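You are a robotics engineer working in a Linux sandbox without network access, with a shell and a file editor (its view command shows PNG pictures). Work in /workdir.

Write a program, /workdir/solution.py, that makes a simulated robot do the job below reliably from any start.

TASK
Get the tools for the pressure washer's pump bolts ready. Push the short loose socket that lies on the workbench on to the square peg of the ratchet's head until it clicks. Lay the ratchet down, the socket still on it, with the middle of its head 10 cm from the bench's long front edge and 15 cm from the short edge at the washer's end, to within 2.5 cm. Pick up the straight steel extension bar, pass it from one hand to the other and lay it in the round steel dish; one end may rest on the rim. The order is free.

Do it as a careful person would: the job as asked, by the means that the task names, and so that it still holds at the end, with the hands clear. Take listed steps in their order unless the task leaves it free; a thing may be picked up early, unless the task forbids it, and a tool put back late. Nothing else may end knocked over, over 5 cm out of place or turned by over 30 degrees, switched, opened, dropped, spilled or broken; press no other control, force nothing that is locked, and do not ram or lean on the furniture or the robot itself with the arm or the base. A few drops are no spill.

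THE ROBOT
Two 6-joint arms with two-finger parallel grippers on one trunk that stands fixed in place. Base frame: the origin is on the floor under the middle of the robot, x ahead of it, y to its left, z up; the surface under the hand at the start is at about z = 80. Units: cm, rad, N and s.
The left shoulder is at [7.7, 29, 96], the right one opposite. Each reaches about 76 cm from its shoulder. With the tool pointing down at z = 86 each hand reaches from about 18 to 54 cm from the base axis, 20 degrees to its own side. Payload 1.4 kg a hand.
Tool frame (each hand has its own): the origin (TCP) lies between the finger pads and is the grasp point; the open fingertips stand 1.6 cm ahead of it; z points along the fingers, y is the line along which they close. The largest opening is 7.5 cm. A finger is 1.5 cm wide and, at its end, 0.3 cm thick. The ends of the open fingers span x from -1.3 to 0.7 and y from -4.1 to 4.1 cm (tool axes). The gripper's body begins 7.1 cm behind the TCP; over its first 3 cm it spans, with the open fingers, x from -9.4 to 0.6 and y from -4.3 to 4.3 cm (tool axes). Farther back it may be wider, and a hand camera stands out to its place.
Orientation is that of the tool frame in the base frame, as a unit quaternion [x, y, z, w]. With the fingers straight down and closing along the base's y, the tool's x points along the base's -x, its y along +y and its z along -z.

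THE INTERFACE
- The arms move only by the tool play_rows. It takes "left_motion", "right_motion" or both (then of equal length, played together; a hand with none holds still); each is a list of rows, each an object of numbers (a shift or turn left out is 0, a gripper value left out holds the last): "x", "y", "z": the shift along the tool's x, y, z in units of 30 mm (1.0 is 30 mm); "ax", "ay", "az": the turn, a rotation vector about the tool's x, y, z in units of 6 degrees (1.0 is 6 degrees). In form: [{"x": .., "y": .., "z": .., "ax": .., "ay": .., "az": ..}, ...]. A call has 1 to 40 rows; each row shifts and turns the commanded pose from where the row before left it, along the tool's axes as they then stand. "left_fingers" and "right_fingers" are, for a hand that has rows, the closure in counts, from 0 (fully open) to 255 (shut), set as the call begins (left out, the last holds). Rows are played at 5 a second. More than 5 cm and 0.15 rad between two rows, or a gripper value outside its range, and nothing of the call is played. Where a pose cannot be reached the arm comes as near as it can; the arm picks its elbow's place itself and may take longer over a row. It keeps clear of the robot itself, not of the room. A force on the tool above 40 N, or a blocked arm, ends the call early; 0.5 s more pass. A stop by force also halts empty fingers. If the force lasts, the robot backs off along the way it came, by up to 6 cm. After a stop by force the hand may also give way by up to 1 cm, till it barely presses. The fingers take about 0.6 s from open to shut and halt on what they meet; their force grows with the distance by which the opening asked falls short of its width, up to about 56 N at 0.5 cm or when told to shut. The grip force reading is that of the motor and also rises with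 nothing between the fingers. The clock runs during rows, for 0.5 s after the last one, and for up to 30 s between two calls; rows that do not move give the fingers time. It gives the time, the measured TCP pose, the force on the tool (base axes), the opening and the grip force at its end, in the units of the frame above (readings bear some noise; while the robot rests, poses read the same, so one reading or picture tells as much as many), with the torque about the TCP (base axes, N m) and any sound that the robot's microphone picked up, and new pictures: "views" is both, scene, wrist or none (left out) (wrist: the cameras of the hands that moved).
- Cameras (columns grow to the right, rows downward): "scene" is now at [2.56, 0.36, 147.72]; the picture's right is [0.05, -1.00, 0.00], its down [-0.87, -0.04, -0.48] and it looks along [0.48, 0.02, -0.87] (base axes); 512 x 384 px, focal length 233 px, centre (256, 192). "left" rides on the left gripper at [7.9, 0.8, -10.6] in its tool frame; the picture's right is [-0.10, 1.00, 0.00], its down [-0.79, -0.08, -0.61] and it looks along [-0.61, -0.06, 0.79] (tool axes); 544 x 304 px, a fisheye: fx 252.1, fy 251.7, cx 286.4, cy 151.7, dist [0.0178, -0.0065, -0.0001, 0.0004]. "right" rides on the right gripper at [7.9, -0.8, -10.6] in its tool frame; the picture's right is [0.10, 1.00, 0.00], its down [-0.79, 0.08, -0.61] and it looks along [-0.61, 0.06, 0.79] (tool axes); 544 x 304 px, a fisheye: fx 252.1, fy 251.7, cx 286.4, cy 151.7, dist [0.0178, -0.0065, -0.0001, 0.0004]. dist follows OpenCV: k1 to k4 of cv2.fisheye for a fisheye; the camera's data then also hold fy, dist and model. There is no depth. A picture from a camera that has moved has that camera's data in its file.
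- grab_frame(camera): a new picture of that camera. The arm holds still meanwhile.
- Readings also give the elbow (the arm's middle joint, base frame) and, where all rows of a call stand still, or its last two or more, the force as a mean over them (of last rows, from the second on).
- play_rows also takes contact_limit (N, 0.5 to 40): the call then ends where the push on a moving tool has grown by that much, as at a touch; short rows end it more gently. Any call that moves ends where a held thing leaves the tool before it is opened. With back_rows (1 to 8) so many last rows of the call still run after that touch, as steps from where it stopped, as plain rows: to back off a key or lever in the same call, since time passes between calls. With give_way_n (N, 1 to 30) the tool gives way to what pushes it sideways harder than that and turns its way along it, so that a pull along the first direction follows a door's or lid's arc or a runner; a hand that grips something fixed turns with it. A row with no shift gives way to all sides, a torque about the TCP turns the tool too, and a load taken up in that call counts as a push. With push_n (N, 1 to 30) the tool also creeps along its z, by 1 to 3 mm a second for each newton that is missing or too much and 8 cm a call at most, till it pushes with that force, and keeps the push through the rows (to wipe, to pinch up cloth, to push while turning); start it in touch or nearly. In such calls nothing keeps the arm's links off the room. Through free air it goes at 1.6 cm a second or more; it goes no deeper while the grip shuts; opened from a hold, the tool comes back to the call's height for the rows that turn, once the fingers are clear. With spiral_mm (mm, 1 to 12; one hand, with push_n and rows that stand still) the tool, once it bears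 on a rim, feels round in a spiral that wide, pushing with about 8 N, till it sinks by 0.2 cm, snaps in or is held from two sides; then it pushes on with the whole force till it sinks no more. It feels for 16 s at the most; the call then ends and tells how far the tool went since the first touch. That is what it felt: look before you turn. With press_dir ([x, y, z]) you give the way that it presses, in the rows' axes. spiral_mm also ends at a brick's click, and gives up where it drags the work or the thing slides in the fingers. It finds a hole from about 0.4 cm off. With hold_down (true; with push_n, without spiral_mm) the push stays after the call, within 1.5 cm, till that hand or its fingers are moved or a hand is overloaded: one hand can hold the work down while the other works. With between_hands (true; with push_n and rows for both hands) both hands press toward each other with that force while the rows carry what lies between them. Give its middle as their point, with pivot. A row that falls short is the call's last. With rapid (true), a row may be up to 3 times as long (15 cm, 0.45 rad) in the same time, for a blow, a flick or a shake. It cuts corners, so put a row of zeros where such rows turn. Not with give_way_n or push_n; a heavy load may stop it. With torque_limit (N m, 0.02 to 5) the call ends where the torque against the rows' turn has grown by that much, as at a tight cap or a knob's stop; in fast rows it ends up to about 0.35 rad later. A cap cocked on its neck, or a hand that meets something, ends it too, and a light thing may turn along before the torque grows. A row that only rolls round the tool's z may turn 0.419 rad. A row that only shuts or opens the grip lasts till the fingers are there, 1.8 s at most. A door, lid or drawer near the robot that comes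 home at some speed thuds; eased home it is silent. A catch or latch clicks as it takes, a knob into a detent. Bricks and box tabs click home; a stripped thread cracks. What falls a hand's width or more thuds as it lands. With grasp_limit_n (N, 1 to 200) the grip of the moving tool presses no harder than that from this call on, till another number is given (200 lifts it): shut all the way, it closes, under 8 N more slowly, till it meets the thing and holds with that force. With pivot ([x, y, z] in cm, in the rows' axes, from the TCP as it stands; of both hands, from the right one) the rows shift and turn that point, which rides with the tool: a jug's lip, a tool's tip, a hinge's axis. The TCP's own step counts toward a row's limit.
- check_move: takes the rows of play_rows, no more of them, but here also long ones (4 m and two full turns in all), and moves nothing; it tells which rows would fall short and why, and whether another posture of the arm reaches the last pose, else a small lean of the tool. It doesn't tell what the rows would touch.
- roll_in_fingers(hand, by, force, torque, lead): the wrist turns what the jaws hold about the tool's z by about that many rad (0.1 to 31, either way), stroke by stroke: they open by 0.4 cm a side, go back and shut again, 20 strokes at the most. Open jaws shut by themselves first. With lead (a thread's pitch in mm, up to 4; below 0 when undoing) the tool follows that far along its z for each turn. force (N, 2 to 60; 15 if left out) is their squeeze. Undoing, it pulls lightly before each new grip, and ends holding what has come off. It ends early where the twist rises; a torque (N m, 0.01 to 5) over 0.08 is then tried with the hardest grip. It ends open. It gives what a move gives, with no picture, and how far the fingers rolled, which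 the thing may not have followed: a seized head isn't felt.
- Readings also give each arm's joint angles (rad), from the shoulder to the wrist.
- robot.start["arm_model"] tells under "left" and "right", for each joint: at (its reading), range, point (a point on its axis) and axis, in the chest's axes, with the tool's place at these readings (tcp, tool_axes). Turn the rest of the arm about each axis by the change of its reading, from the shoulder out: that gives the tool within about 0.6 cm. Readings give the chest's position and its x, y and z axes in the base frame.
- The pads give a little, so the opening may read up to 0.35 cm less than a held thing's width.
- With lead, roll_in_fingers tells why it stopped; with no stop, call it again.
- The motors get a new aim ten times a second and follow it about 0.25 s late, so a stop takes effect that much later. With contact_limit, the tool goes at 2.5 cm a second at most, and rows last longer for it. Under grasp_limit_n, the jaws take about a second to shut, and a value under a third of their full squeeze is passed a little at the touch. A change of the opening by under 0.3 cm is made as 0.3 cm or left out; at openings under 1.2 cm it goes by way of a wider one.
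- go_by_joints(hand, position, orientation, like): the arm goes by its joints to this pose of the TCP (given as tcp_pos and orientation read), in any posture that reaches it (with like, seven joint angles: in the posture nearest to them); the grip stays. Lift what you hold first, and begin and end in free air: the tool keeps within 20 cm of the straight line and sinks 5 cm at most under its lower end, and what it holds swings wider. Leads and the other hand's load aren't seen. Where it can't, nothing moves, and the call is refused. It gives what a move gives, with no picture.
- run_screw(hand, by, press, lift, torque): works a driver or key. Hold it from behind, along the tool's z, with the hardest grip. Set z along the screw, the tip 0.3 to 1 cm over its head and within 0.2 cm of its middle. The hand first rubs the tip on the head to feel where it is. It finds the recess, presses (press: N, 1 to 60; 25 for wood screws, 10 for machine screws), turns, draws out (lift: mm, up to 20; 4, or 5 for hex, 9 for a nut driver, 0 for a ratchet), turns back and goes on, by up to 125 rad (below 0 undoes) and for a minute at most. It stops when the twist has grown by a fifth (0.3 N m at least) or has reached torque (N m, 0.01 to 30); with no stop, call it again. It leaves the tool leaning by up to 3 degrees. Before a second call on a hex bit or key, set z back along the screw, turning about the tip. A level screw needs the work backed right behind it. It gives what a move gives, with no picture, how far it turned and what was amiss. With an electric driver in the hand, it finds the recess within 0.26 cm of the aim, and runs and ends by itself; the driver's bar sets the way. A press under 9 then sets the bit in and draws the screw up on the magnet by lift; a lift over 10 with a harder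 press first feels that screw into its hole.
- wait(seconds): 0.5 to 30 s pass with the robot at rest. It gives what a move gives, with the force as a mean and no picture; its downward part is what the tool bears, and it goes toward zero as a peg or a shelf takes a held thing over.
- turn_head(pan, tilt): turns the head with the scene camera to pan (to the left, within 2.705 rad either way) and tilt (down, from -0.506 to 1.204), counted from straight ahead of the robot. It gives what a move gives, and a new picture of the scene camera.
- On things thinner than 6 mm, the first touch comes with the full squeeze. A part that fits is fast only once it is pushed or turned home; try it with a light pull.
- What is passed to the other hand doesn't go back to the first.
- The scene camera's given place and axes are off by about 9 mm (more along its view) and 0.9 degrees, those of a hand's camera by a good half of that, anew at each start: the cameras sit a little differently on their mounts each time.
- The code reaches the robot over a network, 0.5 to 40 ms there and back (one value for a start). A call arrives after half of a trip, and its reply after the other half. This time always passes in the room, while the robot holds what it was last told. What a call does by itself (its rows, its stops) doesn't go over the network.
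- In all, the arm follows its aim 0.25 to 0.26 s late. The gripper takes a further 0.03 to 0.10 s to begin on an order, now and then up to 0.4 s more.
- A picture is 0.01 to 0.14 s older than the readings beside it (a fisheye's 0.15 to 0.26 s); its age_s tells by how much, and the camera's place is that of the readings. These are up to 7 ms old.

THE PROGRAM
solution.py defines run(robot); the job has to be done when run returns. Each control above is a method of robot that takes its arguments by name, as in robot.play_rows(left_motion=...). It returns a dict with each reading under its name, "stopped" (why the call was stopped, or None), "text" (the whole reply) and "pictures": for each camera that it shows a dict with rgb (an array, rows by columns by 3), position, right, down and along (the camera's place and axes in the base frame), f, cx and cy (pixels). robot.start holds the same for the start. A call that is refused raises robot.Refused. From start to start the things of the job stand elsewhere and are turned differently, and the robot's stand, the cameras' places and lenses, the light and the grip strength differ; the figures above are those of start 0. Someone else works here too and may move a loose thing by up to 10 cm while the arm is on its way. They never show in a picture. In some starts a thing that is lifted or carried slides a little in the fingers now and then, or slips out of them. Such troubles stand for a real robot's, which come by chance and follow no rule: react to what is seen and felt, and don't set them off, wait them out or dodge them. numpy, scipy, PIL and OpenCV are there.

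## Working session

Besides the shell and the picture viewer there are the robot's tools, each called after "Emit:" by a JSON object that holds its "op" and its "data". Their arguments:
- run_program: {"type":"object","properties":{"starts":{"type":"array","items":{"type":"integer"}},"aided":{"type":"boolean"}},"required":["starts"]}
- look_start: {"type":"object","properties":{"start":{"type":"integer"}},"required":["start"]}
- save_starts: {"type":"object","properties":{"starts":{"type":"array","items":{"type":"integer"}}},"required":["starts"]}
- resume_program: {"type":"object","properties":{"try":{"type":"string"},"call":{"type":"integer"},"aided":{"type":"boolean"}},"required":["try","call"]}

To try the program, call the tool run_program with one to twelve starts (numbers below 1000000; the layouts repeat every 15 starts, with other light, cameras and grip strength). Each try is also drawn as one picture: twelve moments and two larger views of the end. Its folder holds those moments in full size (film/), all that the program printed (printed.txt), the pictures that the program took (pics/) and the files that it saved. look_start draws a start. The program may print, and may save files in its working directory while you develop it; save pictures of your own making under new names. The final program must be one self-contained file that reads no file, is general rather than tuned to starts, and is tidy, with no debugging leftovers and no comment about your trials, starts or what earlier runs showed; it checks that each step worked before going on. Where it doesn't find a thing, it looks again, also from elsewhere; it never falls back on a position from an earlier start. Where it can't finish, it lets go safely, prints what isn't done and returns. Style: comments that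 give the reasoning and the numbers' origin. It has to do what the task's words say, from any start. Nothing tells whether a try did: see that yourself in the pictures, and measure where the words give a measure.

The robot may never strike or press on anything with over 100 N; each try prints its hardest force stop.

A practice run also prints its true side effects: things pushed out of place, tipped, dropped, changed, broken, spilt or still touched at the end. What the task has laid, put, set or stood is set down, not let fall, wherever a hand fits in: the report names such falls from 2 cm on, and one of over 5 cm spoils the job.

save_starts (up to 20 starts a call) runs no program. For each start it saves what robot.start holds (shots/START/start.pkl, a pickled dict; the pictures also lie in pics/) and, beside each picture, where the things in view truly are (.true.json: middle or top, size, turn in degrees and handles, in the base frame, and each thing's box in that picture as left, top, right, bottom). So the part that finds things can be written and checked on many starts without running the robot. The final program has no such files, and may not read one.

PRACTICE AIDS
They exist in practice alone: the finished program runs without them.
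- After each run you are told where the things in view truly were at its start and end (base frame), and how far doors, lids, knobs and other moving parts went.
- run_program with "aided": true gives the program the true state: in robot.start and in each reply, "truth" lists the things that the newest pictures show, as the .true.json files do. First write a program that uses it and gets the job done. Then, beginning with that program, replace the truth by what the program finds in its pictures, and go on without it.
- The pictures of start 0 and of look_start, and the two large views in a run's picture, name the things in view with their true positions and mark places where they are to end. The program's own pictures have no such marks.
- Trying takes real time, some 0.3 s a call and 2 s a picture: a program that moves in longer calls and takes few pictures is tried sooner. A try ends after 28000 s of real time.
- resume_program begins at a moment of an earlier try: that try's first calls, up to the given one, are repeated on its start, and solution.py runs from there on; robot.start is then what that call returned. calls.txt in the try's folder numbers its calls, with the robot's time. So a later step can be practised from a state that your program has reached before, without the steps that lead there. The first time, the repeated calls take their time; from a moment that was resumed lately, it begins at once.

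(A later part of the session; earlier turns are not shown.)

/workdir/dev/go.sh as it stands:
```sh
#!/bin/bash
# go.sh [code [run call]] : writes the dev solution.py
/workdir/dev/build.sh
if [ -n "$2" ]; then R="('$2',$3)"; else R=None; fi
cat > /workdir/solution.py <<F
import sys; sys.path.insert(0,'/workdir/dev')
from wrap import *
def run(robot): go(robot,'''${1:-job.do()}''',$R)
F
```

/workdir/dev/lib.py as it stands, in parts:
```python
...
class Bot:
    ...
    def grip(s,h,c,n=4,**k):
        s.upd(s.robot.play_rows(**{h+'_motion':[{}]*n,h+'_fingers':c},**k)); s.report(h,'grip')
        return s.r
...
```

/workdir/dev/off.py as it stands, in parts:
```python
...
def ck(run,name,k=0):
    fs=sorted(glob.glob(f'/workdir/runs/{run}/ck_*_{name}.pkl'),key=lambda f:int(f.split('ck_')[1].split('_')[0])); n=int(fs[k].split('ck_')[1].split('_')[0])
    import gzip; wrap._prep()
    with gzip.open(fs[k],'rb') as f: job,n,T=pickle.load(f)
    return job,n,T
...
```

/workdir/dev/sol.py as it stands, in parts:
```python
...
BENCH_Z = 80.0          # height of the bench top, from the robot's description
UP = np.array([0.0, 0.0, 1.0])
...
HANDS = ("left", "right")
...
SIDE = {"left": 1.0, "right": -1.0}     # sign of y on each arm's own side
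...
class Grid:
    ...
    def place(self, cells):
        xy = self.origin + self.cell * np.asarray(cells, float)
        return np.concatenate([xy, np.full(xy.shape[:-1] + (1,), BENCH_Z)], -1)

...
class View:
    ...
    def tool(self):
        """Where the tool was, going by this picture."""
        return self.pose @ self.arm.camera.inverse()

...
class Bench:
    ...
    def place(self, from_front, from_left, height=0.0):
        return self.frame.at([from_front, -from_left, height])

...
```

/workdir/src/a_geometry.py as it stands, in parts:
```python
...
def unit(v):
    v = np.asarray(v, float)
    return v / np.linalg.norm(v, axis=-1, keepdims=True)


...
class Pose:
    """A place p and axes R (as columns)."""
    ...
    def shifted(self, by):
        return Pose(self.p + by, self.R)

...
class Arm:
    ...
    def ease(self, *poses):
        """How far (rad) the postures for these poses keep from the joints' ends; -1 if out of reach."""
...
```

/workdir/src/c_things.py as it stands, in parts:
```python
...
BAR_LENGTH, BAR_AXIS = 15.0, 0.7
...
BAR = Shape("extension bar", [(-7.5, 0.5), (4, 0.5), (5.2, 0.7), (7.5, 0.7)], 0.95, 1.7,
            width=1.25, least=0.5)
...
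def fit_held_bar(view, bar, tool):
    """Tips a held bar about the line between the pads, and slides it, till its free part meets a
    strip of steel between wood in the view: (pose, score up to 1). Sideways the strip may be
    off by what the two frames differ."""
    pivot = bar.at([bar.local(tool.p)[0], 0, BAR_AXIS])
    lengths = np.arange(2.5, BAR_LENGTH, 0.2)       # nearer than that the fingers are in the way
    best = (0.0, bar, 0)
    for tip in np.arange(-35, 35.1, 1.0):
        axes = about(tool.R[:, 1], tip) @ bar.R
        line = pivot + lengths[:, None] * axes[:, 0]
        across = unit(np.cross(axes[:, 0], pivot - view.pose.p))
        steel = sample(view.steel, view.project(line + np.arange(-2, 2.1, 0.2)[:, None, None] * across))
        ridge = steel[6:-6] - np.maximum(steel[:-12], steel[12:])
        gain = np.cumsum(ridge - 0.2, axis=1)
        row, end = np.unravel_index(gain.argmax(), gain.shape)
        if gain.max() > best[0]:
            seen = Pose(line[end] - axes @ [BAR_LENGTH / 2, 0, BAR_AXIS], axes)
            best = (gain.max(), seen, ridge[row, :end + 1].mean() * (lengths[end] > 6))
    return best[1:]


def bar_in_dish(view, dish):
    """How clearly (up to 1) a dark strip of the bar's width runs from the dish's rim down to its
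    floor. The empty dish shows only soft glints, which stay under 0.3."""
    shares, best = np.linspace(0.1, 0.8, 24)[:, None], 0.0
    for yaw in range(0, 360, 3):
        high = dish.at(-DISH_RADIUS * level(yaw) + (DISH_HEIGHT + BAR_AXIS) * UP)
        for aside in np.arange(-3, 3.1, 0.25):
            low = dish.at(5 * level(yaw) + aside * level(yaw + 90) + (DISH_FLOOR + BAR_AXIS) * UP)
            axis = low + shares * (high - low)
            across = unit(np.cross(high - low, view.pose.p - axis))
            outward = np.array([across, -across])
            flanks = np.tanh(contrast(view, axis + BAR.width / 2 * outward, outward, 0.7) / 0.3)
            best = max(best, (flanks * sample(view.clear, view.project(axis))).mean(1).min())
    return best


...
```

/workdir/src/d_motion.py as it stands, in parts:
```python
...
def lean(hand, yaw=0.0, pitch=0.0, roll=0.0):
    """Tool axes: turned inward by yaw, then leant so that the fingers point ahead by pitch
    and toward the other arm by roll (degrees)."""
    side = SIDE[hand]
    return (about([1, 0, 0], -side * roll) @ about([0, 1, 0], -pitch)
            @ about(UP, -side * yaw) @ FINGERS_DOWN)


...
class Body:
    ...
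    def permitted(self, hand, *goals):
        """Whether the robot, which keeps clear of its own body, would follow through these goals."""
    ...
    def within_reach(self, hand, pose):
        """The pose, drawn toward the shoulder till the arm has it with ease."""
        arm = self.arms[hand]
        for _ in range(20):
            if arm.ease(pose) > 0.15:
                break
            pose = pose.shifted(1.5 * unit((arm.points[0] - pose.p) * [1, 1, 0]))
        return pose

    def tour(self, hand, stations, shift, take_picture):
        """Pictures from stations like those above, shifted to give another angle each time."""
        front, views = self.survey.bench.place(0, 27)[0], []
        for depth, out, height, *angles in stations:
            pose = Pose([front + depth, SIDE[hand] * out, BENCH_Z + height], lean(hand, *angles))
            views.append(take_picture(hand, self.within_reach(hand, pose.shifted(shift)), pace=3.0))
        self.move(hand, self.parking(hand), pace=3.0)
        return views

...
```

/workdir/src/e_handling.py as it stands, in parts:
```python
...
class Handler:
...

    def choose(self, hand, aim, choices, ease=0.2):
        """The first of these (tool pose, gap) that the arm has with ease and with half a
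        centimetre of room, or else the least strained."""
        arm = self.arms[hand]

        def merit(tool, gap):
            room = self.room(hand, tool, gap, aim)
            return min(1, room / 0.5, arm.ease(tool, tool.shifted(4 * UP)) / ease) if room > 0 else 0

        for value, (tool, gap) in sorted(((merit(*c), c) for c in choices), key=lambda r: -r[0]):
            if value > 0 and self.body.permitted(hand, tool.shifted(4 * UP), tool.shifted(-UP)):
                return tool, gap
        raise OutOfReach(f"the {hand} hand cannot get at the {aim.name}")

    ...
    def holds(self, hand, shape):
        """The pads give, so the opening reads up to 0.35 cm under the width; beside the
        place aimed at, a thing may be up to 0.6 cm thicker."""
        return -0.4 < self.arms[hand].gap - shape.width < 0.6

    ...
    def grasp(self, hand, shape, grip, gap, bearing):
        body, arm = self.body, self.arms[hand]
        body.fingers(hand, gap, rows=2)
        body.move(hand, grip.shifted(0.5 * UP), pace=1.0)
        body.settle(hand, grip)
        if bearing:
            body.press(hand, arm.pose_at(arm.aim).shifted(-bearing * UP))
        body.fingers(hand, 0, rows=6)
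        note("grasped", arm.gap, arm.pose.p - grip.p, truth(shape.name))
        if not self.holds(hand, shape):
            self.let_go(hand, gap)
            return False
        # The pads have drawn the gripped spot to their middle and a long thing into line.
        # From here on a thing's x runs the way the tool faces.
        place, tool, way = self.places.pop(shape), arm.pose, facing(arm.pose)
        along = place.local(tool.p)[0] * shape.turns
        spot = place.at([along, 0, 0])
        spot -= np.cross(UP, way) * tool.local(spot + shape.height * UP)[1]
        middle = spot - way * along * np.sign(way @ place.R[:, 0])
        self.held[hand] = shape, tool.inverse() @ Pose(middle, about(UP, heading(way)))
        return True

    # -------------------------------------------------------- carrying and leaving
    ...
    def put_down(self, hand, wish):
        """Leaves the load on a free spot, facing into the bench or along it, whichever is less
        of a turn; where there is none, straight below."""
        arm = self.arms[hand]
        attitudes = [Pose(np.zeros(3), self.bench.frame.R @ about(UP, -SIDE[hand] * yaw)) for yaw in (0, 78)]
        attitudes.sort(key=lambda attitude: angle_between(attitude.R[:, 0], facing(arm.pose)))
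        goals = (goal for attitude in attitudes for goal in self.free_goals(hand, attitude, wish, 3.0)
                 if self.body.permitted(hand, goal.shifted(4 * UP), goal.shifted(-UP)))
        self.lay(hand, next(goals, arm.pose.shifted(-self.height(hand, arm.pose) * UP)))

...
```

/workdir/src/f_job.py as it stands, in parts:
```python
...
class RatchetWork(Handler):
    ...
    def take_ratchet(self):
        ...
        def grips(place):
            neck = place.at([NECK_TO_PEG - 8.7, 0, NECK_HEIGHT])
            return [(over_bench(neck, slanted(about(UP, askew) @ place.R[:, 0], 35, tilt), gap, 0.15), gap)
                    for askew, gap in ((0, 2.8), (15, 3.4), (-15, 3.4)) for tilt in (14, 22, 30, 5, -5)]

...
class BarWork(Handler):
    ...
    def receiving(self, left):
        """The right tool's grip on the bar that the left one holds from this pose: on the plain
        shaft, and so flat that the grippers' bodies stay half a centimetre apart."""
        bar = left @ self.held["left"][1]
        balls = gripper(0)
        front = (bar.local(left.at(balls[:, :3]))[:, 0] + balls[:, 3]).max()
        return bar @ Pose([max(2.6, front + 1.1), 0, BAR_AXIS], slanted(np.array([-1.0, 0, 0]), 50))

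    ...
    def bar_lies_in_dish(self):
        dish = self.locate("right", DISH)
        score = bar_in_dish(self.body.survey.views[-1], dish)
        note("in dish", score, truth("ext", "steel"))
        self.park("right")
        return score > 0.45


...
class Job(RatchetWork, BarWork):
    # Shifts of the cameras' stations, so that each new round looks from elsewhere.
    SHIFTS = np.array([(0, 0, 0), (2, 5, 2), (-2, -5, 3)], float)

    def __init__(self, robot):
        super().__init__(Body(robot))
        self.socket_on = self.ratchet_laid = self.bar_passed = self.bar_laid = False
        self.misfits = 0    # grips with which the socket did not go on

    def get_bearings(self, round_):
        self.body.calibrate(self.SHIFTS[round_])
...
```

```bash
cd /workdir && python3 - <<'E'
def sub(p,a,b):
    s=open(p).read(); assert a in s,(p,a); open(p,'w').write(s.replace(a,b))
d='/workdir/src/d_motion.py'; e='/workdir/src/e_handling.py'; f='/workdir/src/f_job.py'; c='/workdir/src/c_things.py'
sub(d,'''        """The pose, drawn toward the shoulder till the arm has it with ease."""
        arm = self.arms[hand]
        for _ in range(20):
            if arm.ease(pose) > 0.15:
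                break
            pose = pose.shifted(1.5 * unit((arm.points[0] - pose.p) * [1, 1, 0]))
        return pose
''','''        """The pose, drawn toward the shoulder as far as that eases a strained arm."""
        arm = self.arms[hand]
        inward = unit((arm.points[0] - pose.p) * [1, 1, 0])
        return max((pose.shifted(by * inward) for by in np.arange(0, 19, 1.5)),
                   key=lambda nearer: min(arm.ease(nearer), 0.15))
''')
sub(d,'''            views.append(take_picture(hand, self.within_reach(hand, pose.shifted(shift)), pace=3.0))
''','''            pose = self.within_reach(hand, pose.shifted(shift))
            if self.arms[hand].ease(pose) > 0.05:
                views.append(take_picture(hand, pose, pace=3.0))
''')
sub(e,'''            if value > 0 and self.body.permitted(hand, tool.shifted(4 * UP), tool.shifted(-UP)):
''','''            if value > 0 and self.permitted(hand, tool):
''')
sub(e,'''                 if self.body.permitted(hand, goal.shifted(4 * UP), goal.shifted(-UP)))
''','''                 if self.permitted(hand, goal))
''')
sub(e,'''    def choose(self, hand, aim, choices, ease=0.2):''','''    def permitted(self, hand, tool):
        """The robot's own body lies low and near, so later corrections that way are allowed for."""
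        return self.body.permitted(hand, tool.shifted(4 * UP), tool.shifted([-1.0, 0, -1.2]))

    def choose(self, hand, aim, choices, ease=0.2):''')
sub(e,'''        """The pads give, so the opening reads up to 0.35 cm under the width; beside the
        place aimed at, a thing may be up to 0.6 cm thicker."""
        return -0.4 < self.arms[hand].gap - shape.width < 0.6''','''        """The pads give, so the opening reads up to 0.35 cm under the width; beside the
        spot aimed at, handle and bar are up to 0.6 cm thicker."""
        return -0.4 < self.arms[hand].gap - shape.width < 0.7''')
sub(e,'''        middle = spot - way * along * np.sign(way @ place.R[:, 0])
''','''        middle = spot - way * along * np.sign(way @ place.R[:, 0])
        if bearing:     # the bench has set the tool's height, whatever the pressed arm reads
            middle[2] += tool.p[2] - grip.p[2]
''')
sub(f,"NECK_TO_PEG - 8.7","NECK_TO_PEG - 8.3")
sub(f,"place.R[:, 0], 35, tilt)","place.R[:, 0], 37, tilt)")
sub(f,"max(2.6, front + 1.1)","max(2.0, front + 1.1)")
sub(f,"return score > 0.45","return score > 0.35")
sub(f,"SHIFTS = np.array([(0, 0, 0), (2, 5, 2), (-2, -5, 3)], float)","SHIFTS = np.array([(0, 0, 0), (3, 5, 0), (1, -5, -1)], float)")
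sub(c,"axis + BAR.width / 2 * outward, outward, 0.7)","axis + 0.58 * outward, outward, 0.7)")
sub(c,'''    """How clearly (up to 1) a dark strip of the bar's width runs from the dish's rim down to its
    floor. The empty dish shows only soft glints, which stay under 0.3."""''','''    """How clearly (up to 1) a dark strip, a little narrower than the bar, runs from the dish's
    rim down to its floor. The empty dish shows only soft glints, which stay under 0.25."""''')
sub(c,'''    strip of steel between wood in the view: (pose, score up to 1). Sideways the strip may be
    off by what the two frames differ."""''','''    strip of steel between wood in the view: (pose, score up to 1). The strip may lie a little
    aside. The view is from above and tells a tip only to some 6 degrees, so less is ignored."""''')
sub(c,"    for tip in np.arange(-35, 35.1, 1.0):\n","    for tip in range(-35, 36):\n")
sub(c,"gain = np.cumsum(ridge - 0.2, axis=1)","gain = np.cumsum(ridge - 0.4, axis=1)")
sub(c,'''            seen = Pose(line[end] - axes @ [BAR_LENGTH / 2, 0, BAR_AXIS], axes)
''','''            axes = axes if abs(tip) > 9 else bar.R
            seen = Pose(pivot + axes @ [lengths[end] - BAR_LENGTH / 2, 0, -BAR_AXIS], axes)
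''')
E
dev/go.sh; cat > /tmp/t4.py <<'E'
import sys; sys.path.insert(0,'/workdir/dev')
from off import *
import time
job,n,T=ck('033_start103','fit_socket_on'); b=job.body
for front in (27,32,37):
  for sh in job.SHIFTS:
    row=[]
    for hand in HANDS:
      for depth,out,height,*angles in b.CALIBRATION:
        pose=Pose([front+depth,SIDE[hand]*out,BENCH_Z+height],lean(hand,*angles)).shifted(sh); t=time.time()
        p=b.within_reach(hand,pose); row.append(f"{b.arms[hand].ease(p):.2f}/{np.linalg.norm(p.p-pose.p):.0f}")
    print(front,sh,' '.join(row),round(time.time()-t,2))
E
python3 /tmp/t4.py
```

```text
27 [0. 0. 0.] 0.18/0 0.71/0 0.51/0 0.70/0 0.50/0 0.78/0 0.28/0 0.71/0 0.51/0 0.70/0 0.50/0 0.78/0 0.07
27 [3. 5. 0.] 0.18/1 0.69/0 0.53/0 0.73/0 0.53/0 0.79/0 0.18/2 0.58/0 0.33/0 0.54/0 0.28/0 0.66/0 0.07
27 [ 1. -5. -1.] 0.18/0 0.64/0 0.41/0 0.59/0 0.36/0 0.70/0 0.37/0 0.75/0 0.59/0 0.78/0 0.59/0 0.84/0 0.06
32 [0. 0. 0.] 0.17/4 0.60/0 0.39/0 0.61/0 0.38/0 0.70/0 0.19/2 0.60/0 0.39/0 0.61/0 0.37/0 0.70/0 0.06
32 [3. 5. 0.] 0.17/6 0.57/0 0.40/0 0.64/0 0.40/0 0.69/0 0.18/6 0.45/0 0.23/2 0.44/0 0.18/1 0.55/0 0.06
32 [ 1. -5. -1.] 0.17/4 0.52/0 0.26/0 0.50/0 0.20/0 0.61/0 0.23/0 0.64/0 0.47/0 0.69/0 0.47/0 0.75/0 0.08
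37 [0. 0. 0.] 0.16/9 0.47/0 0.23/0 0.51/0 0.20/0 0.59/0 0.18/6 0.47/0 0.23/0 0.51/0 0.19/0 0.59/0 0.06
37 [3. 5. 0.] 0.16/11 0.43/0 0.22/0 0.52/0 0.22/0 0.58/0 0.17/11 0.28/0 0.18/4 0.30/0 0.22/6 0.43/0 0.06
37 [ 1. -5. -1.] 0.17/9 0.38/0 0.22/3 0.38/0 0.16/3 0.50/0 0.15/3 0.50/0 0.33/0 0.58/0 0.32/0 0.64/0 0.07
```

Emit:
{"op": "run_program", "data": {"starts": [300,301,302,303,304,305,306,307,308,309,311,313], "aided": true}}

```text
start 300: the program ran to its end; ended at 456 s after 180 calls; force stops 0; side effects: none; picture: runs/034_start300/film.png
truly, at the start (base frame, cm): ratchet middle [46.1, 7.4, 81.6], turned -90.0 degrees; workbench top [68.2, -47.4, 80.0], turned -90.0 degrees; extension bar middle [31.8, -18.8, 80.7], turned -91.0 degrees; steel parts dish middle [49.0, -17.0, 82.1], turned -90.0 degrees; socket middle [35.0, 0.0, 81.3], turned -90.0 degrees; right washer wheel middle [68.5, -16.4, 95.3], turned to 0.0 degrees (shut 0.0, open 360.0)
truly, at the end (base frame, cm): ratchet middle [33.5, 18.1, 81.6], turned -61.0 degrees; workbench top [68.2, -47.4, 80.0], turned -90.0 degrees; extension bar middle [47.0, -17.3, 83.7], turned -106.0 degrees; steel parts dish middle [49.0, -17.0, 82.1], turned -90.0 degrees; socket middle [36.9, 10.7, 83.3], turned -60.0 degrees; spanner middle [57.5, -47.0, 80.4], turned -86.0 degrees
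truly, parts that move: right washer wheel turns from 0 (shut) to 360 (open) degrees: 0 at the start, 0 to 0 on the way, 0 at the end; old pump inlet nut turns from 0 (shut) to 360 (open) degrees: -0 at the start, -0 to -0 on the way, -0 at the end; right engine lug slides from 0 (shut) to 0 (open) mm: 0 at the start, 0 to 0 on the way, 0 at the end; oil filler neck slides from 0 (shut) to 0 (open) mm: -0 at the start, -0 to -0 on the way, -0 at the end

start 301: the program ran to its end; ended at 337 s after 127 calls; force stops 0; side effects: none; picture: runs/034_start301/film.png
truly, at the start (base frame, cm): ratchet middle [47.8, 12.6, 81.6], turned -90.0 degrees; workbench top [73.2, -42.3, 80.0], turned -90.0 degrees; extension bar middle [36.9, -13.8, 80.7], turned -91.0 degrees; steel parts dish middle [54.0, -12.0, 82.1], turned -90.0 degrees; socket middle [40.0, 5.0, 81.3], turned -90.0 degrees; right washer wheel middle [73.5, -11.3, 95.3], turned to 0.0 degrees (shut 0.0, open 360.0)
truly, at the end (base frame, cm): ratchet middle [38.6, 23.8, 81.6], turned -60.0 degrees; workbench top [73.2, -42.3, 80.0], turned -90.0 degrees; extension bar middle [53.0, -12.3, 83.6], turned 122.0 degrees; steel parts dish middle [54.0, -12.0, 82.1], turned -90.0 degrees; socket middle [42.1, 16.5, 83.3], turned -59.0 degrees; spanner middle [62.5, -42.0, 80.4], turned -86.0 degrees
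truly, parts that move: right washer wheel turns from 0 (shut) to 360 (open) degrees: 0 at the start, 0 to 0 on the way, 0 at the end; old pump inlet nut turns from 0 (shut) to 360 (open) degrees: -0 at the start, -0 to -0 on the way, -0 at the end; right engine lug slides from 0 (shut) to 0 (open) mm: 0 at the start, 0 to 0 on the way, 0 at the end

start 302: the program ran to its end; ended at 326 s after 125 calls; force stops 0; side effects: none; picture: runs/034_start302/film.png
truly, at the start (base frame, cm): ratchet middle [48.3, 4.9, 81.6], turned -90.0 degrees; workbench top [73.2, -47.4, 80.0], turned -90.0 degrees; extension bar middle [36.8, -18.8, 80.7], turned -91.0 degrees; steel parts dish middle [54.0, -17.0, 82.1], turned -90.0 degrees; socket middle [40.0, 0.0, 81.3], turned -90.0 degrees; right washer wheel middle [73.5, -16.4, 95.3], turned to 0.0 degrees (shut 0.0, open 360.0); pump bolt middle [69.5, 13.8, 80.6], turned -138.0 degrees
truly, at the end (base frame, cm): ratchet middle [38.5, 18.4, 81.6], turned -62.0 degrees; workbench top [73.2, -47.4, 80.0], turned -90.0 degrees; extension bar middle [52.9, -17.0, 83.7], turned 118.0 degrees; steel parts dish middle [54.0, -17.0, 82.1], turned -90.0 degrees; socket middle [41.7, 11.0, 83.3], turned -62.0 degrees; spanner middle [62.5, -47.0, 80.4], turned -86.0 degrees
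truly, parts that move: right washer wheel turns from 0 (shut) to 360 (open) degrees: 0 at the start, 0 to 0 on the way, 0 at the end; old pump inlet nut turns from 0 (shut) to 360 (open) degrees: -0 at the start, -0 to -0 on the way, -0 at the end; right engine lug slides from 0 (shut) to 0 (open) mm: 0 at the start, 0 to 0 on the way, 0 at the end

start 303: the program ran to its end; ended at 323 s after 119 calls; force stops 0; side effects: none; picture: runs/034_start303/film.png
truly, at the start (base frame, cm): ratchet middle [52.5, -0.6, 81.6], turned -90.0 degrees; workbench top [78.2, -52.4, 80.0], turned -90.0 degrees; extension bar middle [41.8, -23.8, 80.7], turned -91.0 degrees; steel parts dish middle [59.0, -22.0, 82.1], turned -90.0 degrees; socket middle [45.0, -5.0, 81.3], turned -90.0 degrees
truly, at the end (base frame, cm): ratchet middle [43.4, 13.6, 81.6], turned -62.0 degrees; workbench top [78.2, -52.4, 80.0], turned -90.0 degrees; extension bar middle [56.9, -22.2, 83.6], turned -176.0 degrees; steel parts dish middle [59.0, -22.0, 82.1], turned -90.0 degrees; socket middle [46.5, 6.1, 83.3], turned -62.0 degrees
truly, parts that move: right washer wheel turns from 0 (shut) to 360 (open) degrees: 0 at the start, 0 to 0 on the way, 0 at the end; old pump inlet nut turns from 0 (shut) to 360 (open) degrees: -0 at the start, -0 to -0 on the way, -0 at the end; right engine lug slides from 0 (shut) to 0 (open) mm: 0 at the start, 0 to 0 on the way, 0 at the end

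start 304: the program ran to its end; ended at 323 s after 122 calls; force stops 0; side effects: none; picture: runs/034_start304/film.png
truly, at the start (base frame, cm): ratchet middle [52.2, 7.4, 81.6], turned -90.0 degrees; workbench top [73.2, -47.4, 80.0], turned -90.0 degrees; extension bar middle [36.8, -18.8, 80.7], turned -91.0 degrees; steel parts dish middle [54.0, -17.0, 82.1], turned -90.0 degrees; socket middle [40.0, 0.0, 81.3], turned -90.0 degrees
truly, at the end (base frame, cm): ratchet middle [38.5, 18.4, 81.6], turned -60.0 degrees; workbench top [73.2, -47.4, 80.0], turned -90.0 degrees; extension bar middle [52.3, -17.2, 83.7], turned 118.0 degrees; steel parts dish middle [54.0, -17.0, 82.1], turned -90.0 degrees; socket middle [42.0, 11.1, 83.3], turned -59.0 degrees; spanner middle [62.5, -47.0, 80.4], turned -86.0 degrees
truly, parts that move: right washer wheel turns from 0 (shut) to 360 (open) degrees: 0 at the start, 0 to 0 on the way, 0 at the end; old pump inlet nut turns from 0 (shut) to 360 (open) degrees: -0 at the start, -0 to -0 on the way, -0 at the end; right engine lug slides from 0 (shut) to 0 (open) mm: 0 at the start, 0 to 0 on the way, 0 at the end

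start 305: the program ran to its end; ended at 342 s after 133 calls; force stops 0; side effects: none; picture: runs/034_start305/film.png
truly, at the start (base frame, cm): ratchet middle [46.3, 4.4, 81.6], turned -90.0 degrees; workbench top [73.2, -52.4, 80.0], turned -90.0 degrees; extension bar middle [36.8, -23.8, 80.7], turned -91.0 degrees; steel parts dish middle [54.0, -22.0, 82.1], turned -90.0 degrees; socket middle [40.0, -5.0, 81.3], turned -90.0 degrees
truly, at the end (base frame, cm): ratchet middle [38.3, 13.4, 81.6], turned -60.0 degrees; workbench top [73.2, -52.4, 80.0], turned -90.0 degrees; extension bar middle [52.0, -21.9, 83.6], turned -178.0 degrees; steel parts dish middle [54.0, -22.0, 82.1], turned -90.0 degrees; socket middle [41.7, 6.0, 83.3], turned -60.0 degrees
truly, parts that move: right washer wheel turns from 0 (shut) to 360 (open) degrees: 0 at the start, 0 to 0 on the way, 0 at the end; old pump inlet nut turns from 0 (shut) to 360 (open) degrees: -0 at the start, -0 to -0 on the way, -0 at the end; right engine lug slides from 0 (shut) to 0 (open) mm: 0 at the start, 0 to 0 on the way, 0 at the end

start 306: the program ran to its end; ended at 450 s after 176 calls; force stops 0; side effects: none; picture: runs/034_start306/film.png
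truly, at the start (base frame, cm): ratchet middle [44.9, 9.5, 81.6], turned -90.0 degrees; workbench top [68.2, -42.4, 80.0], turned -90.0 degrees; extension bar middle [31.8, -13.8, 80.7], turned -91.0 degrees; steel parts dish middle [49.0, -12.0, 82.1], turned -90.0 degrees; socket middle [35.0, 5.0, 81.3], turned -90.0 degrees; right washer wheel middle [68.5, -11.4, 95.3], turned to 0.0 degrees (shut 0.0, open 360.0); spanner middle [57.5, -42.0, 80.4], turned -86.0 degrees
truly, at the end (base frame, cm): ratchet middle [33.7, 23.5, 81.6], turned -61.0 degrees; workbench top [68.2, -42.4, 80.0], turned -90.0 degrees; extension bar middle [36.4, -1.6, 80.8], turned 90.0 degrees; steel parts dish middle [49.0, -12.0, 82.1], turned -90.0 degrees; socket middle [37.1, 16.2, 83.3], turned -60.0 degrees; pump bolt middle [64.5, 18.8, 80.6], turned -138.0 degrees; right washer wheel middle [68.5, -11.4, 95.3], turned to 0.0 degrees (shut 0.0, open 360.0)
truly, parts that move: right washer wheel turns from 0 (shut) to 360 (open) degrees: 0 at the start, 0 to 0 on the way, 0 at the end; old pump inlet nut turns from 0 (shut) to 360 (open) degrees: -0 at the start, -0 to -0 on the way, -0 at the end; right engine lug slides from 0 (shut) to 0 (open) mm: 0 at the start, 0 to 0 on the way, 0 at the end

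start 307: the program ran to its end; ended at 329 s after 119 calls; force stops 0; side effects: none; picture: runs/034_start307/film.png
truly, at the start (base frame, cm): ratchet middle [55.9, 6.1, 81.6], turned -90.0 degrees; workbench top [78.2, -47.4, 80.0], turned -90.0 degrees; extension bar middle [41.8, -18.8, 80.7], turned -91.0 degrees; steel parts dish middle [59.0, -17.0, 82.1], turned -90.0 degrees; socket middle [45.0, 0.0, 81.3], turned -90.0 degrees
truly, at the end (base frame, cm): ratchet middle [43.0, 18.5, 81.6], turned -61.0 degrees; workbench top [78.2, -47.4, 80.0], turned -90.0 degrees; extension bar middle [57.2, -17.4, 83.7], turned 118.0 degrees; steel parts dish middle [59.0, -17.0, 82.1], turned -90.0 degrees; socket middle [46.3, 11.1, 83.3], turned -61.0 degrees
truly, parts that move: right washer wheel turns from 0 (shut) to 360 (open) degrees: 0 at the start, 0 to 0 on the way, 0 at the end; old pump inlet nut turns from 0 (shut) to 360 (open) degrees: -0 at the start, -0 to -0 on the way, -0 at the end; right engine lug slides from 0 (shut) to 0 (open) mm: 0 at the start, 0 to 0 on the way, 0 at the end

start 308: the program ran to its end; ended at 324 s after 118 calls; force stops 0; side effects: none; picture: runs/034_start308/film.png
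truly, at the start (base frame, cm): ratchet middle [45.1, 4.1, 81.6], turned -90.0 degrees; workbench top [73.2, -47.4, 80.0], turned -90.0 degrees; extension bar middle [36.8, -18.8, 80.7], turned -91.0 degrees; steel parts dish middle [54.0, -17.0, 82.1], turned -90.0 degrees; socket middle [40.0, 0.0, 81.3], turned -90.0 degrees; right washer wheel middle [73.5, -16.4, 95.3], turned to 0.0 degrees (shut 0.0, open 360.0)
truly, at the end (base frame, cm): ratchet middle [38.6, 18.6, 81.6], turned -61.0 degrees; workbench top [73.2, -47.4, 80.0], turned -90.0 degrees; extension bar middle [52.9, -16.9, 83.7], turned 118.0 degrees; steel parts dish middle [54.0, -17.0, 82.1], turned -90.0 degrees; socket middle [41.9, 11.2, 83.3], turned -61.0 degrees; spanner middle [62.5, -47.0, 80.4], turned -86.0 degrees
truly, parts that move: right washer wheel turns from 0 (shut) to 360 (open) degrees: 0 at the start, 0 to 0 on the way, 0 at the end; old pump inlet nut turns from 0 (shut) to 360 (open) degrees: -0 at the start, -0 to -0 on the way, -0 at the end

start 309: the program ran to its end; ended at 322 s after 118 calls; force stops 0; side effects: none; picture: runs/034_start309/film.png
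truly, at the start (base frame, cm): ratchet middle [53.0, 2.3, 81.6], turned -90.0 degrees; workbench top [73.2, -52.4, 80.0], turned -90.0 degrees; extension bar middle [36.8, -23.8, 80.7], turned -91.0 degrees; steel parts dish middle [54.0, -22.0, 82.1], turned -90.0 degrees; socket middle [40.0, -5.0, 81.3], turned -90.0 degrees; pump bolt middle [69.5, 8.8, 80.6], turned -138.0 degrees
truly, at the end (base frame, cm): ratchet middle [38.5, 13.5, 81.6], turned -61.0 degrees; workbench top [73.2, -52.4, 80.0], turned -90.0 degrees; extension bar middle [52.2, -22.0, 83.7], turned 117.0 degrees; steel parts dish middle [54.0, -22.0, 82.1], turned -90.0 degrees; socket middle [41.9, 6.1, 83.3], turned -60.0 degrees; spanner middle [62.5, -52.0, 80.4], turned -86.0 degrees
truly, parts that move: right washer wheel turns from 0 (shut) to 360 (open) degrees: 0 at the start, 0 to 0 on the way, 0 at the end; old pump inlet nut turns from 0 (shut) to 360 (open) degrees: -0 at the start, -0 to -0 on the way, -0 at the end; right engine lug slides from 0 (shut) to 0 (open) mm: 0 at the start, 0 to 0 on the way, 0 at the end

start 311: the program ran to its end; ended at 316 s after 120 calls; force stops 0; side effects: none; picture: runs/034_start311/film.png
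truly, at the start (base frame, cm): ratchet middle [43.5, 3.9, 81.6], turned -90.0 degrees; workbench top [73.2, -47.4, 80.0], turned -90.0 degrees; extension bar middle [36.8, -18.8, 80.7], turned -91.0 degrees; steel parts dish middle [54.0, -17.0, 82.1], turned -90.0 degrees; socket middle [40.0, 0.0, 81.3], turned -90.0 degrees; right washer wheel middle [73.5, -16.4, 95.3], turned to 0.0 degrees (shut 0.0, open 360.0)
truly, at the end (base frame, cm): ratchet middle [38.5, 18.2, 81.6], turned -62.0 degrees; workbench top [73.2, -47.4, 80.0], turned -90.0 degrees; extension bar middle [52.6, -16.8, 83.7], turned 121.0 degrees; steel parts dish middle [54.0, -17.0, 82.1], turned -90.0 degrees; socket middle [41.7, 10.8, 83.3], turned -61.0 degrees; spanner middle [62.5, -47.0, 80.4], turned -86.0 degrees
truly, parts that move: right washer wheel turns from 0 (shut) to 360 (open) degrees: 0 at the start, 0 to 0 on the way, 0 at the end; old pump inlet nut turns from 0 (shut) to 360 (open) degrees: -0 at the start, -0 to -0 on the way, -0 at the end; oil filler neck slides from 0 (shut) to 0 (open) mm: -0 at the start, -0 to -0 on the way, -0 at the end

start 313: the program ran to its end; ended at 327 s after 120 calls; force stops 0; side effects: none; picture: runs/034_start313/film.png
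truly, at the start (base frame, cm): ratchet middle [51.5, 0.2, 81.6], turned -90.0 degrees; workbench top [78.2, -52.4, 80.0], turned -90.0 degrees; extension bar middle [41.8, -23.8, 80.7], turned -91.0 degrees; steel parts dish middle [59.0, -22.0, 82.1], turned -90.0 degrees; socket middle [45.0, -5.0, 81.3], turned -90.0 degrees
truly, at the end (base frame, cm): ratchet middle [43.0, 13.5, 81.6], turned -62.0 degrees; workbench top [78.2, -52.4, 80.0], turned -90.0 degrees; extension bar middle [57.0, -22.0, 83.6], turned -175.0 degrees; steel parts dish middle [59.0, -22.0, 82.1], turned -90.0 degrees; socket middle [46.3, 6.1, 83.3], turned -62.0 degrees
truly, parts that move: right washer wheel turns from 0 (shut) to 360 (open) degrees: 0 at the start, 0 to 0 on the way, 0 at the end; old pump inlet nut turns from 0 (shut) to 360 (open) degrees: -0 at the start, -0 to -0 on the way, -0 at the end; right engine lug slides from 0 (shut) to 0 (open) mm: 0 at the start, 0 to 0 on the way, 0 at the end
```

```bash
cd /workdir; cat runs/034_start306/dev.txt | cut -c1-220 | tail -120
```

```text
   [#18 check_move] every row is in reach
#19 last look socket rise 3.0 shift [-0.04 -0.02  0.  ] 0.78 [('sock', [35.0, 5.0, 81.3], -90.0, 0)]
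#25 grasped 1.87 [ 0.05 -0.02 -0.  ] [('sock', [35.0, 5.0, 81.4], -90.0, 0)]
#26 socket in hand [0.04 0.   2.31] [0.07 0.   2.31] 0.82
#26 carry right rise 1.5
#28 >>> take_ratchet t 99.7
#29 locate ratchet [44.53  9.76 80.  ] -87.5 0.75 [('ratc', [44.9, 9.5, 81.6], -90.0, 23)]
   [#30 check_move] every row is in reach
#31 last look ratchet rise 3.0 shift [-0.1 -0.   0. ] 0.68 [('ratc', [44.9, 9.5, 81.6], -90.0, 23)]
#36 grasped 1.17 [ 0.07 -0.07 -0.01] [('ratc', [45.0, 9.5, 81.6], -90.0, 20)]
#36 carry left rise 1.5
#44 set down left [ 1.17 -0.82  0.09] [-2.2  2.1  9.6]
#44 >>> find_head t 135.5
#47 head [35.21  1.86 82.98] 16.29 [(array([35.41,  2.2 , 82.15]), np.float32(1.3), np.float64(14.4)), (array([35.41,  2.2 , 82.15]), np.float32(1.3), np.float64(14.4))] -75.49 [('ratc', [34.2, 9.0, 81.6], -78.0, 14)]
#50 socket in hand [0.07 0.   2.31] [ 0.09 -0.    2.31] 0.85
#51 landed -0.04 [35.38  2.3  82.15] lag [-0.12 -0.06 -0.15]
#51 slide [-0.12 -0.02  0.13] foot [-0.23  0.36  1.08] dark 0.61 to (0, 0.04) F [-1.3 -1.3  3.2] [('sock', [35.4, 1.2, 84.6], -77.0, 15)]
#52 slide [ 0.09 -0.3   0.17] foot [-0.02  0.23  1.15] dark 0.61 to (0, 0.04) F [-0.4 -1.3  3.7] [('sock', [35.3, 1.0, 84.6], -77.0, 15)]
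#53 slide [ 0.11 -0.5   0.23] foot [0.03 0.03 0.93] dark 0.6 to (0, 0.04) F [ 0.7 -0.3  2. ] [('sock', [35.2, 0.9, 84.3], -78.0, 15)]
#54 slide [ 0.04 -0.68  0.13] foot [0.04 0.   0.81] dark 0.63 to (0, -0.06) F [-1.7 -2.   1.3] [('sock', [35.2, 0.9, 84.2], -78.0, 16)]
#56 push 10 0.66 [-4.  -2.1 11.2] [('ratc', [34.2, 8.9, 81.6], -78.0, 14), ('sock', [35.3, 0.9, 83.9], -77.0, 16)]
   [#57 play_rows] heard: snap
#57 push 20 1.32 [-9.6 -6.6 19.1] [('ratc', [34.2, 8.9, 81.6], -78.0, 14), ('sock', [35.5, 0.9, 83.4], -77.0, 16)]
#62 >>> lay_ratchet t 184.6
#62 carry left rise 1.5
#72 set down left [ 0.82 -0.01  0.29] [1.  0.9 2.2]
#76 locate ratchet [33.   24.29 80.  ] -57.88 0.72 [('ratc', [33.7, 23.5, 81.6], -61.0, 23)]
#76 laid [-0.8  -0.17 -0.  ] [('ratc', [33.7, 23.5, 81.6], -61.0, 23), ('sock', [37.1, 16.2, 83.3], -60.0, 24)]
#76 >>> fetch_bar t 210.4
#77 locate extension bar [ 33.02 -12.92  80.  ] -2.38 0.79 [('exte', [31.8, -13.8, 80.7], -91.0, 91)]
   [#78 check_move] left hand would fall short: row 2 (row 2: the arm would meet the robot's body; short by 0.3 cm and 0.0 rad; no clear posture reaches the last pose from here; it does with the tool turned by [-0.157, 0
   [#79 check_move] left hand would fall short: row 2 (row 2: the arm would meet the robot's body; short by 1.4 cm and 0.0 rad; no clear posture reaches the last pose from here; it does with the tool turned by [-0.14, 0.
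   [#80 check_move] every row is in reach
#81 last look extension bar rise 3.0 shift [-0.   -0.05  0.  ] 0.85 [('exte', [31.8, -13.8, 80.7], -91.0, 91)]
#86 grasped 1.09 [ 0.05 -0.05 -0.01] [('exte', [31.9, -14.0, 80.7], -92.0, 91)]
#86 bar grip: slant 25.19 -2.44 [-4.86  0.    1.8 ]
#86 >>> pass_bar t 242.9
#86 offer 8 32 6.0
   [#91 grab_frame] taken
#91 bar sighted [34.06  1.72 87.06] [ 0.04 -1.    0.  ] -> [34.26  2.17 85.81] [ 0.09 -0.96 -0.27] 0.53 [('exte', [34.2, 1.4, 86.8], 177.0, 89)]
#96 both 1.3 1.09 [-1.6 -1.   1. ] [-0.6 -0.1  1.3] [ 2.02 -0.02  0.89] [('exte', [34.3, 1.5, 86.7], 177.0, 88)]
   [#101 grab_frame] taken
#101 bar sighted [34.36  2.24 85.71] [-0.09  0.96  0.27] -> [34.5   3.05 84.72] [-0.02  0.99 -0.16] 0.97 [('exte', [34.3, 1.5, 86.6], 178.0, 89)]
#101 >>> lay_bar t 277.5
#102 locate dish [ 49.02 -10.54  80.  ] 0.0 0.7 []
Setback: the right hand cannot get at the dish.
#102 >>> clear_hands t 284.2
   [#103 check_move] every row is in reach
#103 carry right rise 3.0
#109 set down right [0.2  0.18 0.09] [-0.7 -1.1  4. ]
   [#111 play_rows] right hand out of reach, approached as far as the arm can: row 7 (row 7: the arm would meet the robot's body; short by 0.4 cm and 0.0 rad)
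   [#113 play_rows] right hand out of reach, approached as far as the arm can: row 1 (row 1: the arm would meet the robot's body; short by 2.6 cm and 0.0 rad)
Setback: the right hand was held up on its way.
   [#114 play_rows] right hand out of reach, approached as far as the arm can: row 1 (row 1: the arm would meet the robot's body; short by 2.6 cm and 0.0 rad)
Setback: the right hand was held up on its way.
   [#115 play_rows] right hand out of reach, approached as far as the arm can: row 1 (row 1: the arm would meet the robot's body; short by 2.6 cm and 0.0 rad)
Setback: the right hand was held up on its way.
#115 >>> look_round t 309.7
   [#120 play_rows] right hand out of reach, approached as far as the arm can: row 1 (row 1: the arm would meet the robot's body; short by 1.7 cm and 0.157 rad)
   [#122 play_rows] right hand out of reach, approached as far as the arm can: row 1 (row 1: the arm would meet the robot's body; short by 1.9 cm and 0.157 rad)
   [#124 play_rows] right hand out of reach, approached as far as the arm can: row 1 (row 1: the arm would meet the robot's body; short by 1.2 cm and 0.14 rad)
   [#126 play_rows] right hand out of reach, approached as far as the arm can: row 1 (row 1: the arm would meet the robot's body; short by 2.9 cm and 0.087 rad)
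Setback: the right hand was held up on its way.
#126 >>> clear_hands t 336.6
   [#127 play_rows] right hand out of reach, approached as far as the arm can: row 1 (row 1: the arm would meet the robot's body; short by 2.4 cm and 0.0 rad)
Setback: the right hand was held up on its way.
   [#128 play_rows] right hand out of reach, approached as far as the arm can: row 1 (row 1: the arm would meet the robot's body; short by 2.5 cm and 0.0 rad)
Setback: the right hand was held up on its way.
   [#129 play_rows] right hand out of reach, approached as far as the arm can: row 1 (row 1: the arm would meet the robot's body; short by 2.7 cm and 0.0 rad)
Setback: the right hand was held up on its way.
#129 >>> look_round t 341.7
   [#134 play_rows] right hand out of reach, approached as far as the arm can: row 1 (row 1: the arm would meet the robot's body; short by 2.4 cm and 0.157 rad)
   [#136 play_rows] right hand out of reach, approached as far as the arm can: row 1 (row 1: the arm would meet the robot's body; short by 1.8 cm and 0.157 rad)
   [#138 play_rows] right hand out of reach, approached as far as the arm can: row 1 (row 1: the arm would meet the robot's body; short by 0.7 cm and 0.14 rad)
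   [#140 play_rows] right hand out of reach, approached as far as the arm can: row 1 (row 1: the arm would meet the robot's body; short by 3.2 cm and 0.087 rad)
Setback: the right hand was held up on its way.
#140 >>> clear_hands t 371.7
   [#141 play_rows] right hand out of reach, approached as far as the arm can: row 1 (row 1: the arm would meet the robot's body; short by 2.5 cm and 0.0 rad)
Setback: the right hand was held up on its way.
   [#142 play_rows] right hand out of reach, approached as far as the arm can: row 1 (row 1: the arm would meet the robot's body; short by 2.6 cm and 0.0 rad)
Setback: the right hand was held up on its way.
   [#143 play_rows] right hand out of reach, approached as far as the arm can: row 1 (row 1: the arm would meet the robot's body; short by 2.5 cm and 0.0 rad)
Setback: the right hand was held up on its way.
#143 >>> look_round t 375.9
   [#148 play_rows] right hand out of reach, approached as far as the arm can: row 1 (row 1: the arm would meet the robot's body; short by 2.1 cm and 0.157 rad)
   [#150 play_rows] right hand out of reach, approached as far as the arm can: row 1 (row 1: the arm would meet the robot's body; short by 1.6 cm and 0.157 rad)
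   [#152 play_rows] right hand out of reach, approached as far as the arm can: row 1 (row 1: the arm would meet the robot's body; short by 0.8 cm and 0.14 rad)
   [#154 play_rows] right hand out of reach, approached as far as the arm can: row 1 (row 1: the arm would meet the robot's body; short by 2.9 cm and 0.087 rad)
Setback: the right hand was held up on its way.
#154 >>> clear_hands t 404.6
   [#155 play_rows] right hand out of reach, approached as far as the arm can: row 1 (row 1: the arm would meet the robot's body; short by 2.5 cm and 0.0 rad)
Setback: the right hand was held up on its way.
   [#156 play_rows] right hand out of reach, approached as far as the arm can: row 1 (row 1: the arm would meet the robot's body; short by 2.5 cm and 0.0 rad)
Setback: the right hand was held up on its way.
   [#157 play_rows] right hand out of reach, approached as far as the arm can: row 1 (row 1: the arm would meet the robot's body; short by 2.4 cm and 0.0 rad)
Setback: the right hand was held up on its way.
#157 >>> look_round t 408.8
   [#162 play_rows] right hand out of reach, approached as far as the arm can: row 1 (row 1: the arm would meet the robot's body; short by 1.9 cm and 0.157 rad)
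   [#164 play_rows] right hand out of reach, approached as far as the arm can: row 1 (row 1: the arm would meet the robot's body; short by 1.8 cm and 0.157 rad)
   [#166 play_rows] right hand out of reach, approached as far as the arm can: row 1 (row 1: the arm would meet the robot's body; short by 1.1 cm and 0.14 rad)
   [#168 play_rows] right hand out of reach, approached as far as the arm can: row 1 (row 1: the arm would meet the robot's body; short by 3.0 cm and 0.087 rad)
Setback: the right hand was held up on its way.
#168 >>> clear_hands t 432.6
   [#169 play_rows] right hand out of reach, approached as far as the arm can: row 1 (row 1: the arm would meet the robot's body; short by 2.5 cm and 0.0 rad)
Setback: the right hand was held up on its way.
   [#170 play_rows] right hand out of reach, approached as far as the arm can: row 1 (row 1: the arm would meet the robot's body; short by 2.5 cm and 0.0 rad)
Setback: the right hand was held up on its way.
   [#171 play_rows] right hand out of reach, approached as far as the arm can: row 1 (row 1: the arm would meet the robot's body; short by 2.5 cm and 0.0 rad)
Setback: the right hand was held up on its way.
#172 locate ratchet [33.1  24.22 80.  ] -58.13 0.72 [('ratc', [33.7, 23.5, 81.6], -61.0, 23)]
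#172 laid [-0.86 -0.08 -0.  ] [('ratc', [33.7, 23.5, 81.6], -61.0, 23), ('sock', [37.1, 16.2, 83.3], -60.0, 24)]
#172 >>> clear_hands t 439.4
   [#173 play_rows] right hand out of reach, approached as far as the arm can: row 1 (row 1: the arm would meet the robot's body; short by 2.6 cm and 0.0 rad)
Setback: the right hand was held up on its way.
   [#174 play_rows] right hand out of reach, approached as far as the arm can: row 1 (row 1: the arm would meet the robot's body; short by 2.6 cm and 0.0 rad)
Setback: the right hand was held up on its way.
   [#175 play_rows] right hand out of reach, approached as far as the arm can: row 1 (row 1: the arm would meet the robot's body; short by 2.5 cm and 0.0 rad)
Setback: the right hand was held up on its way.
Not done: lay the extension bar in the dish.
calls 176 real time 1072 cpu 139
```

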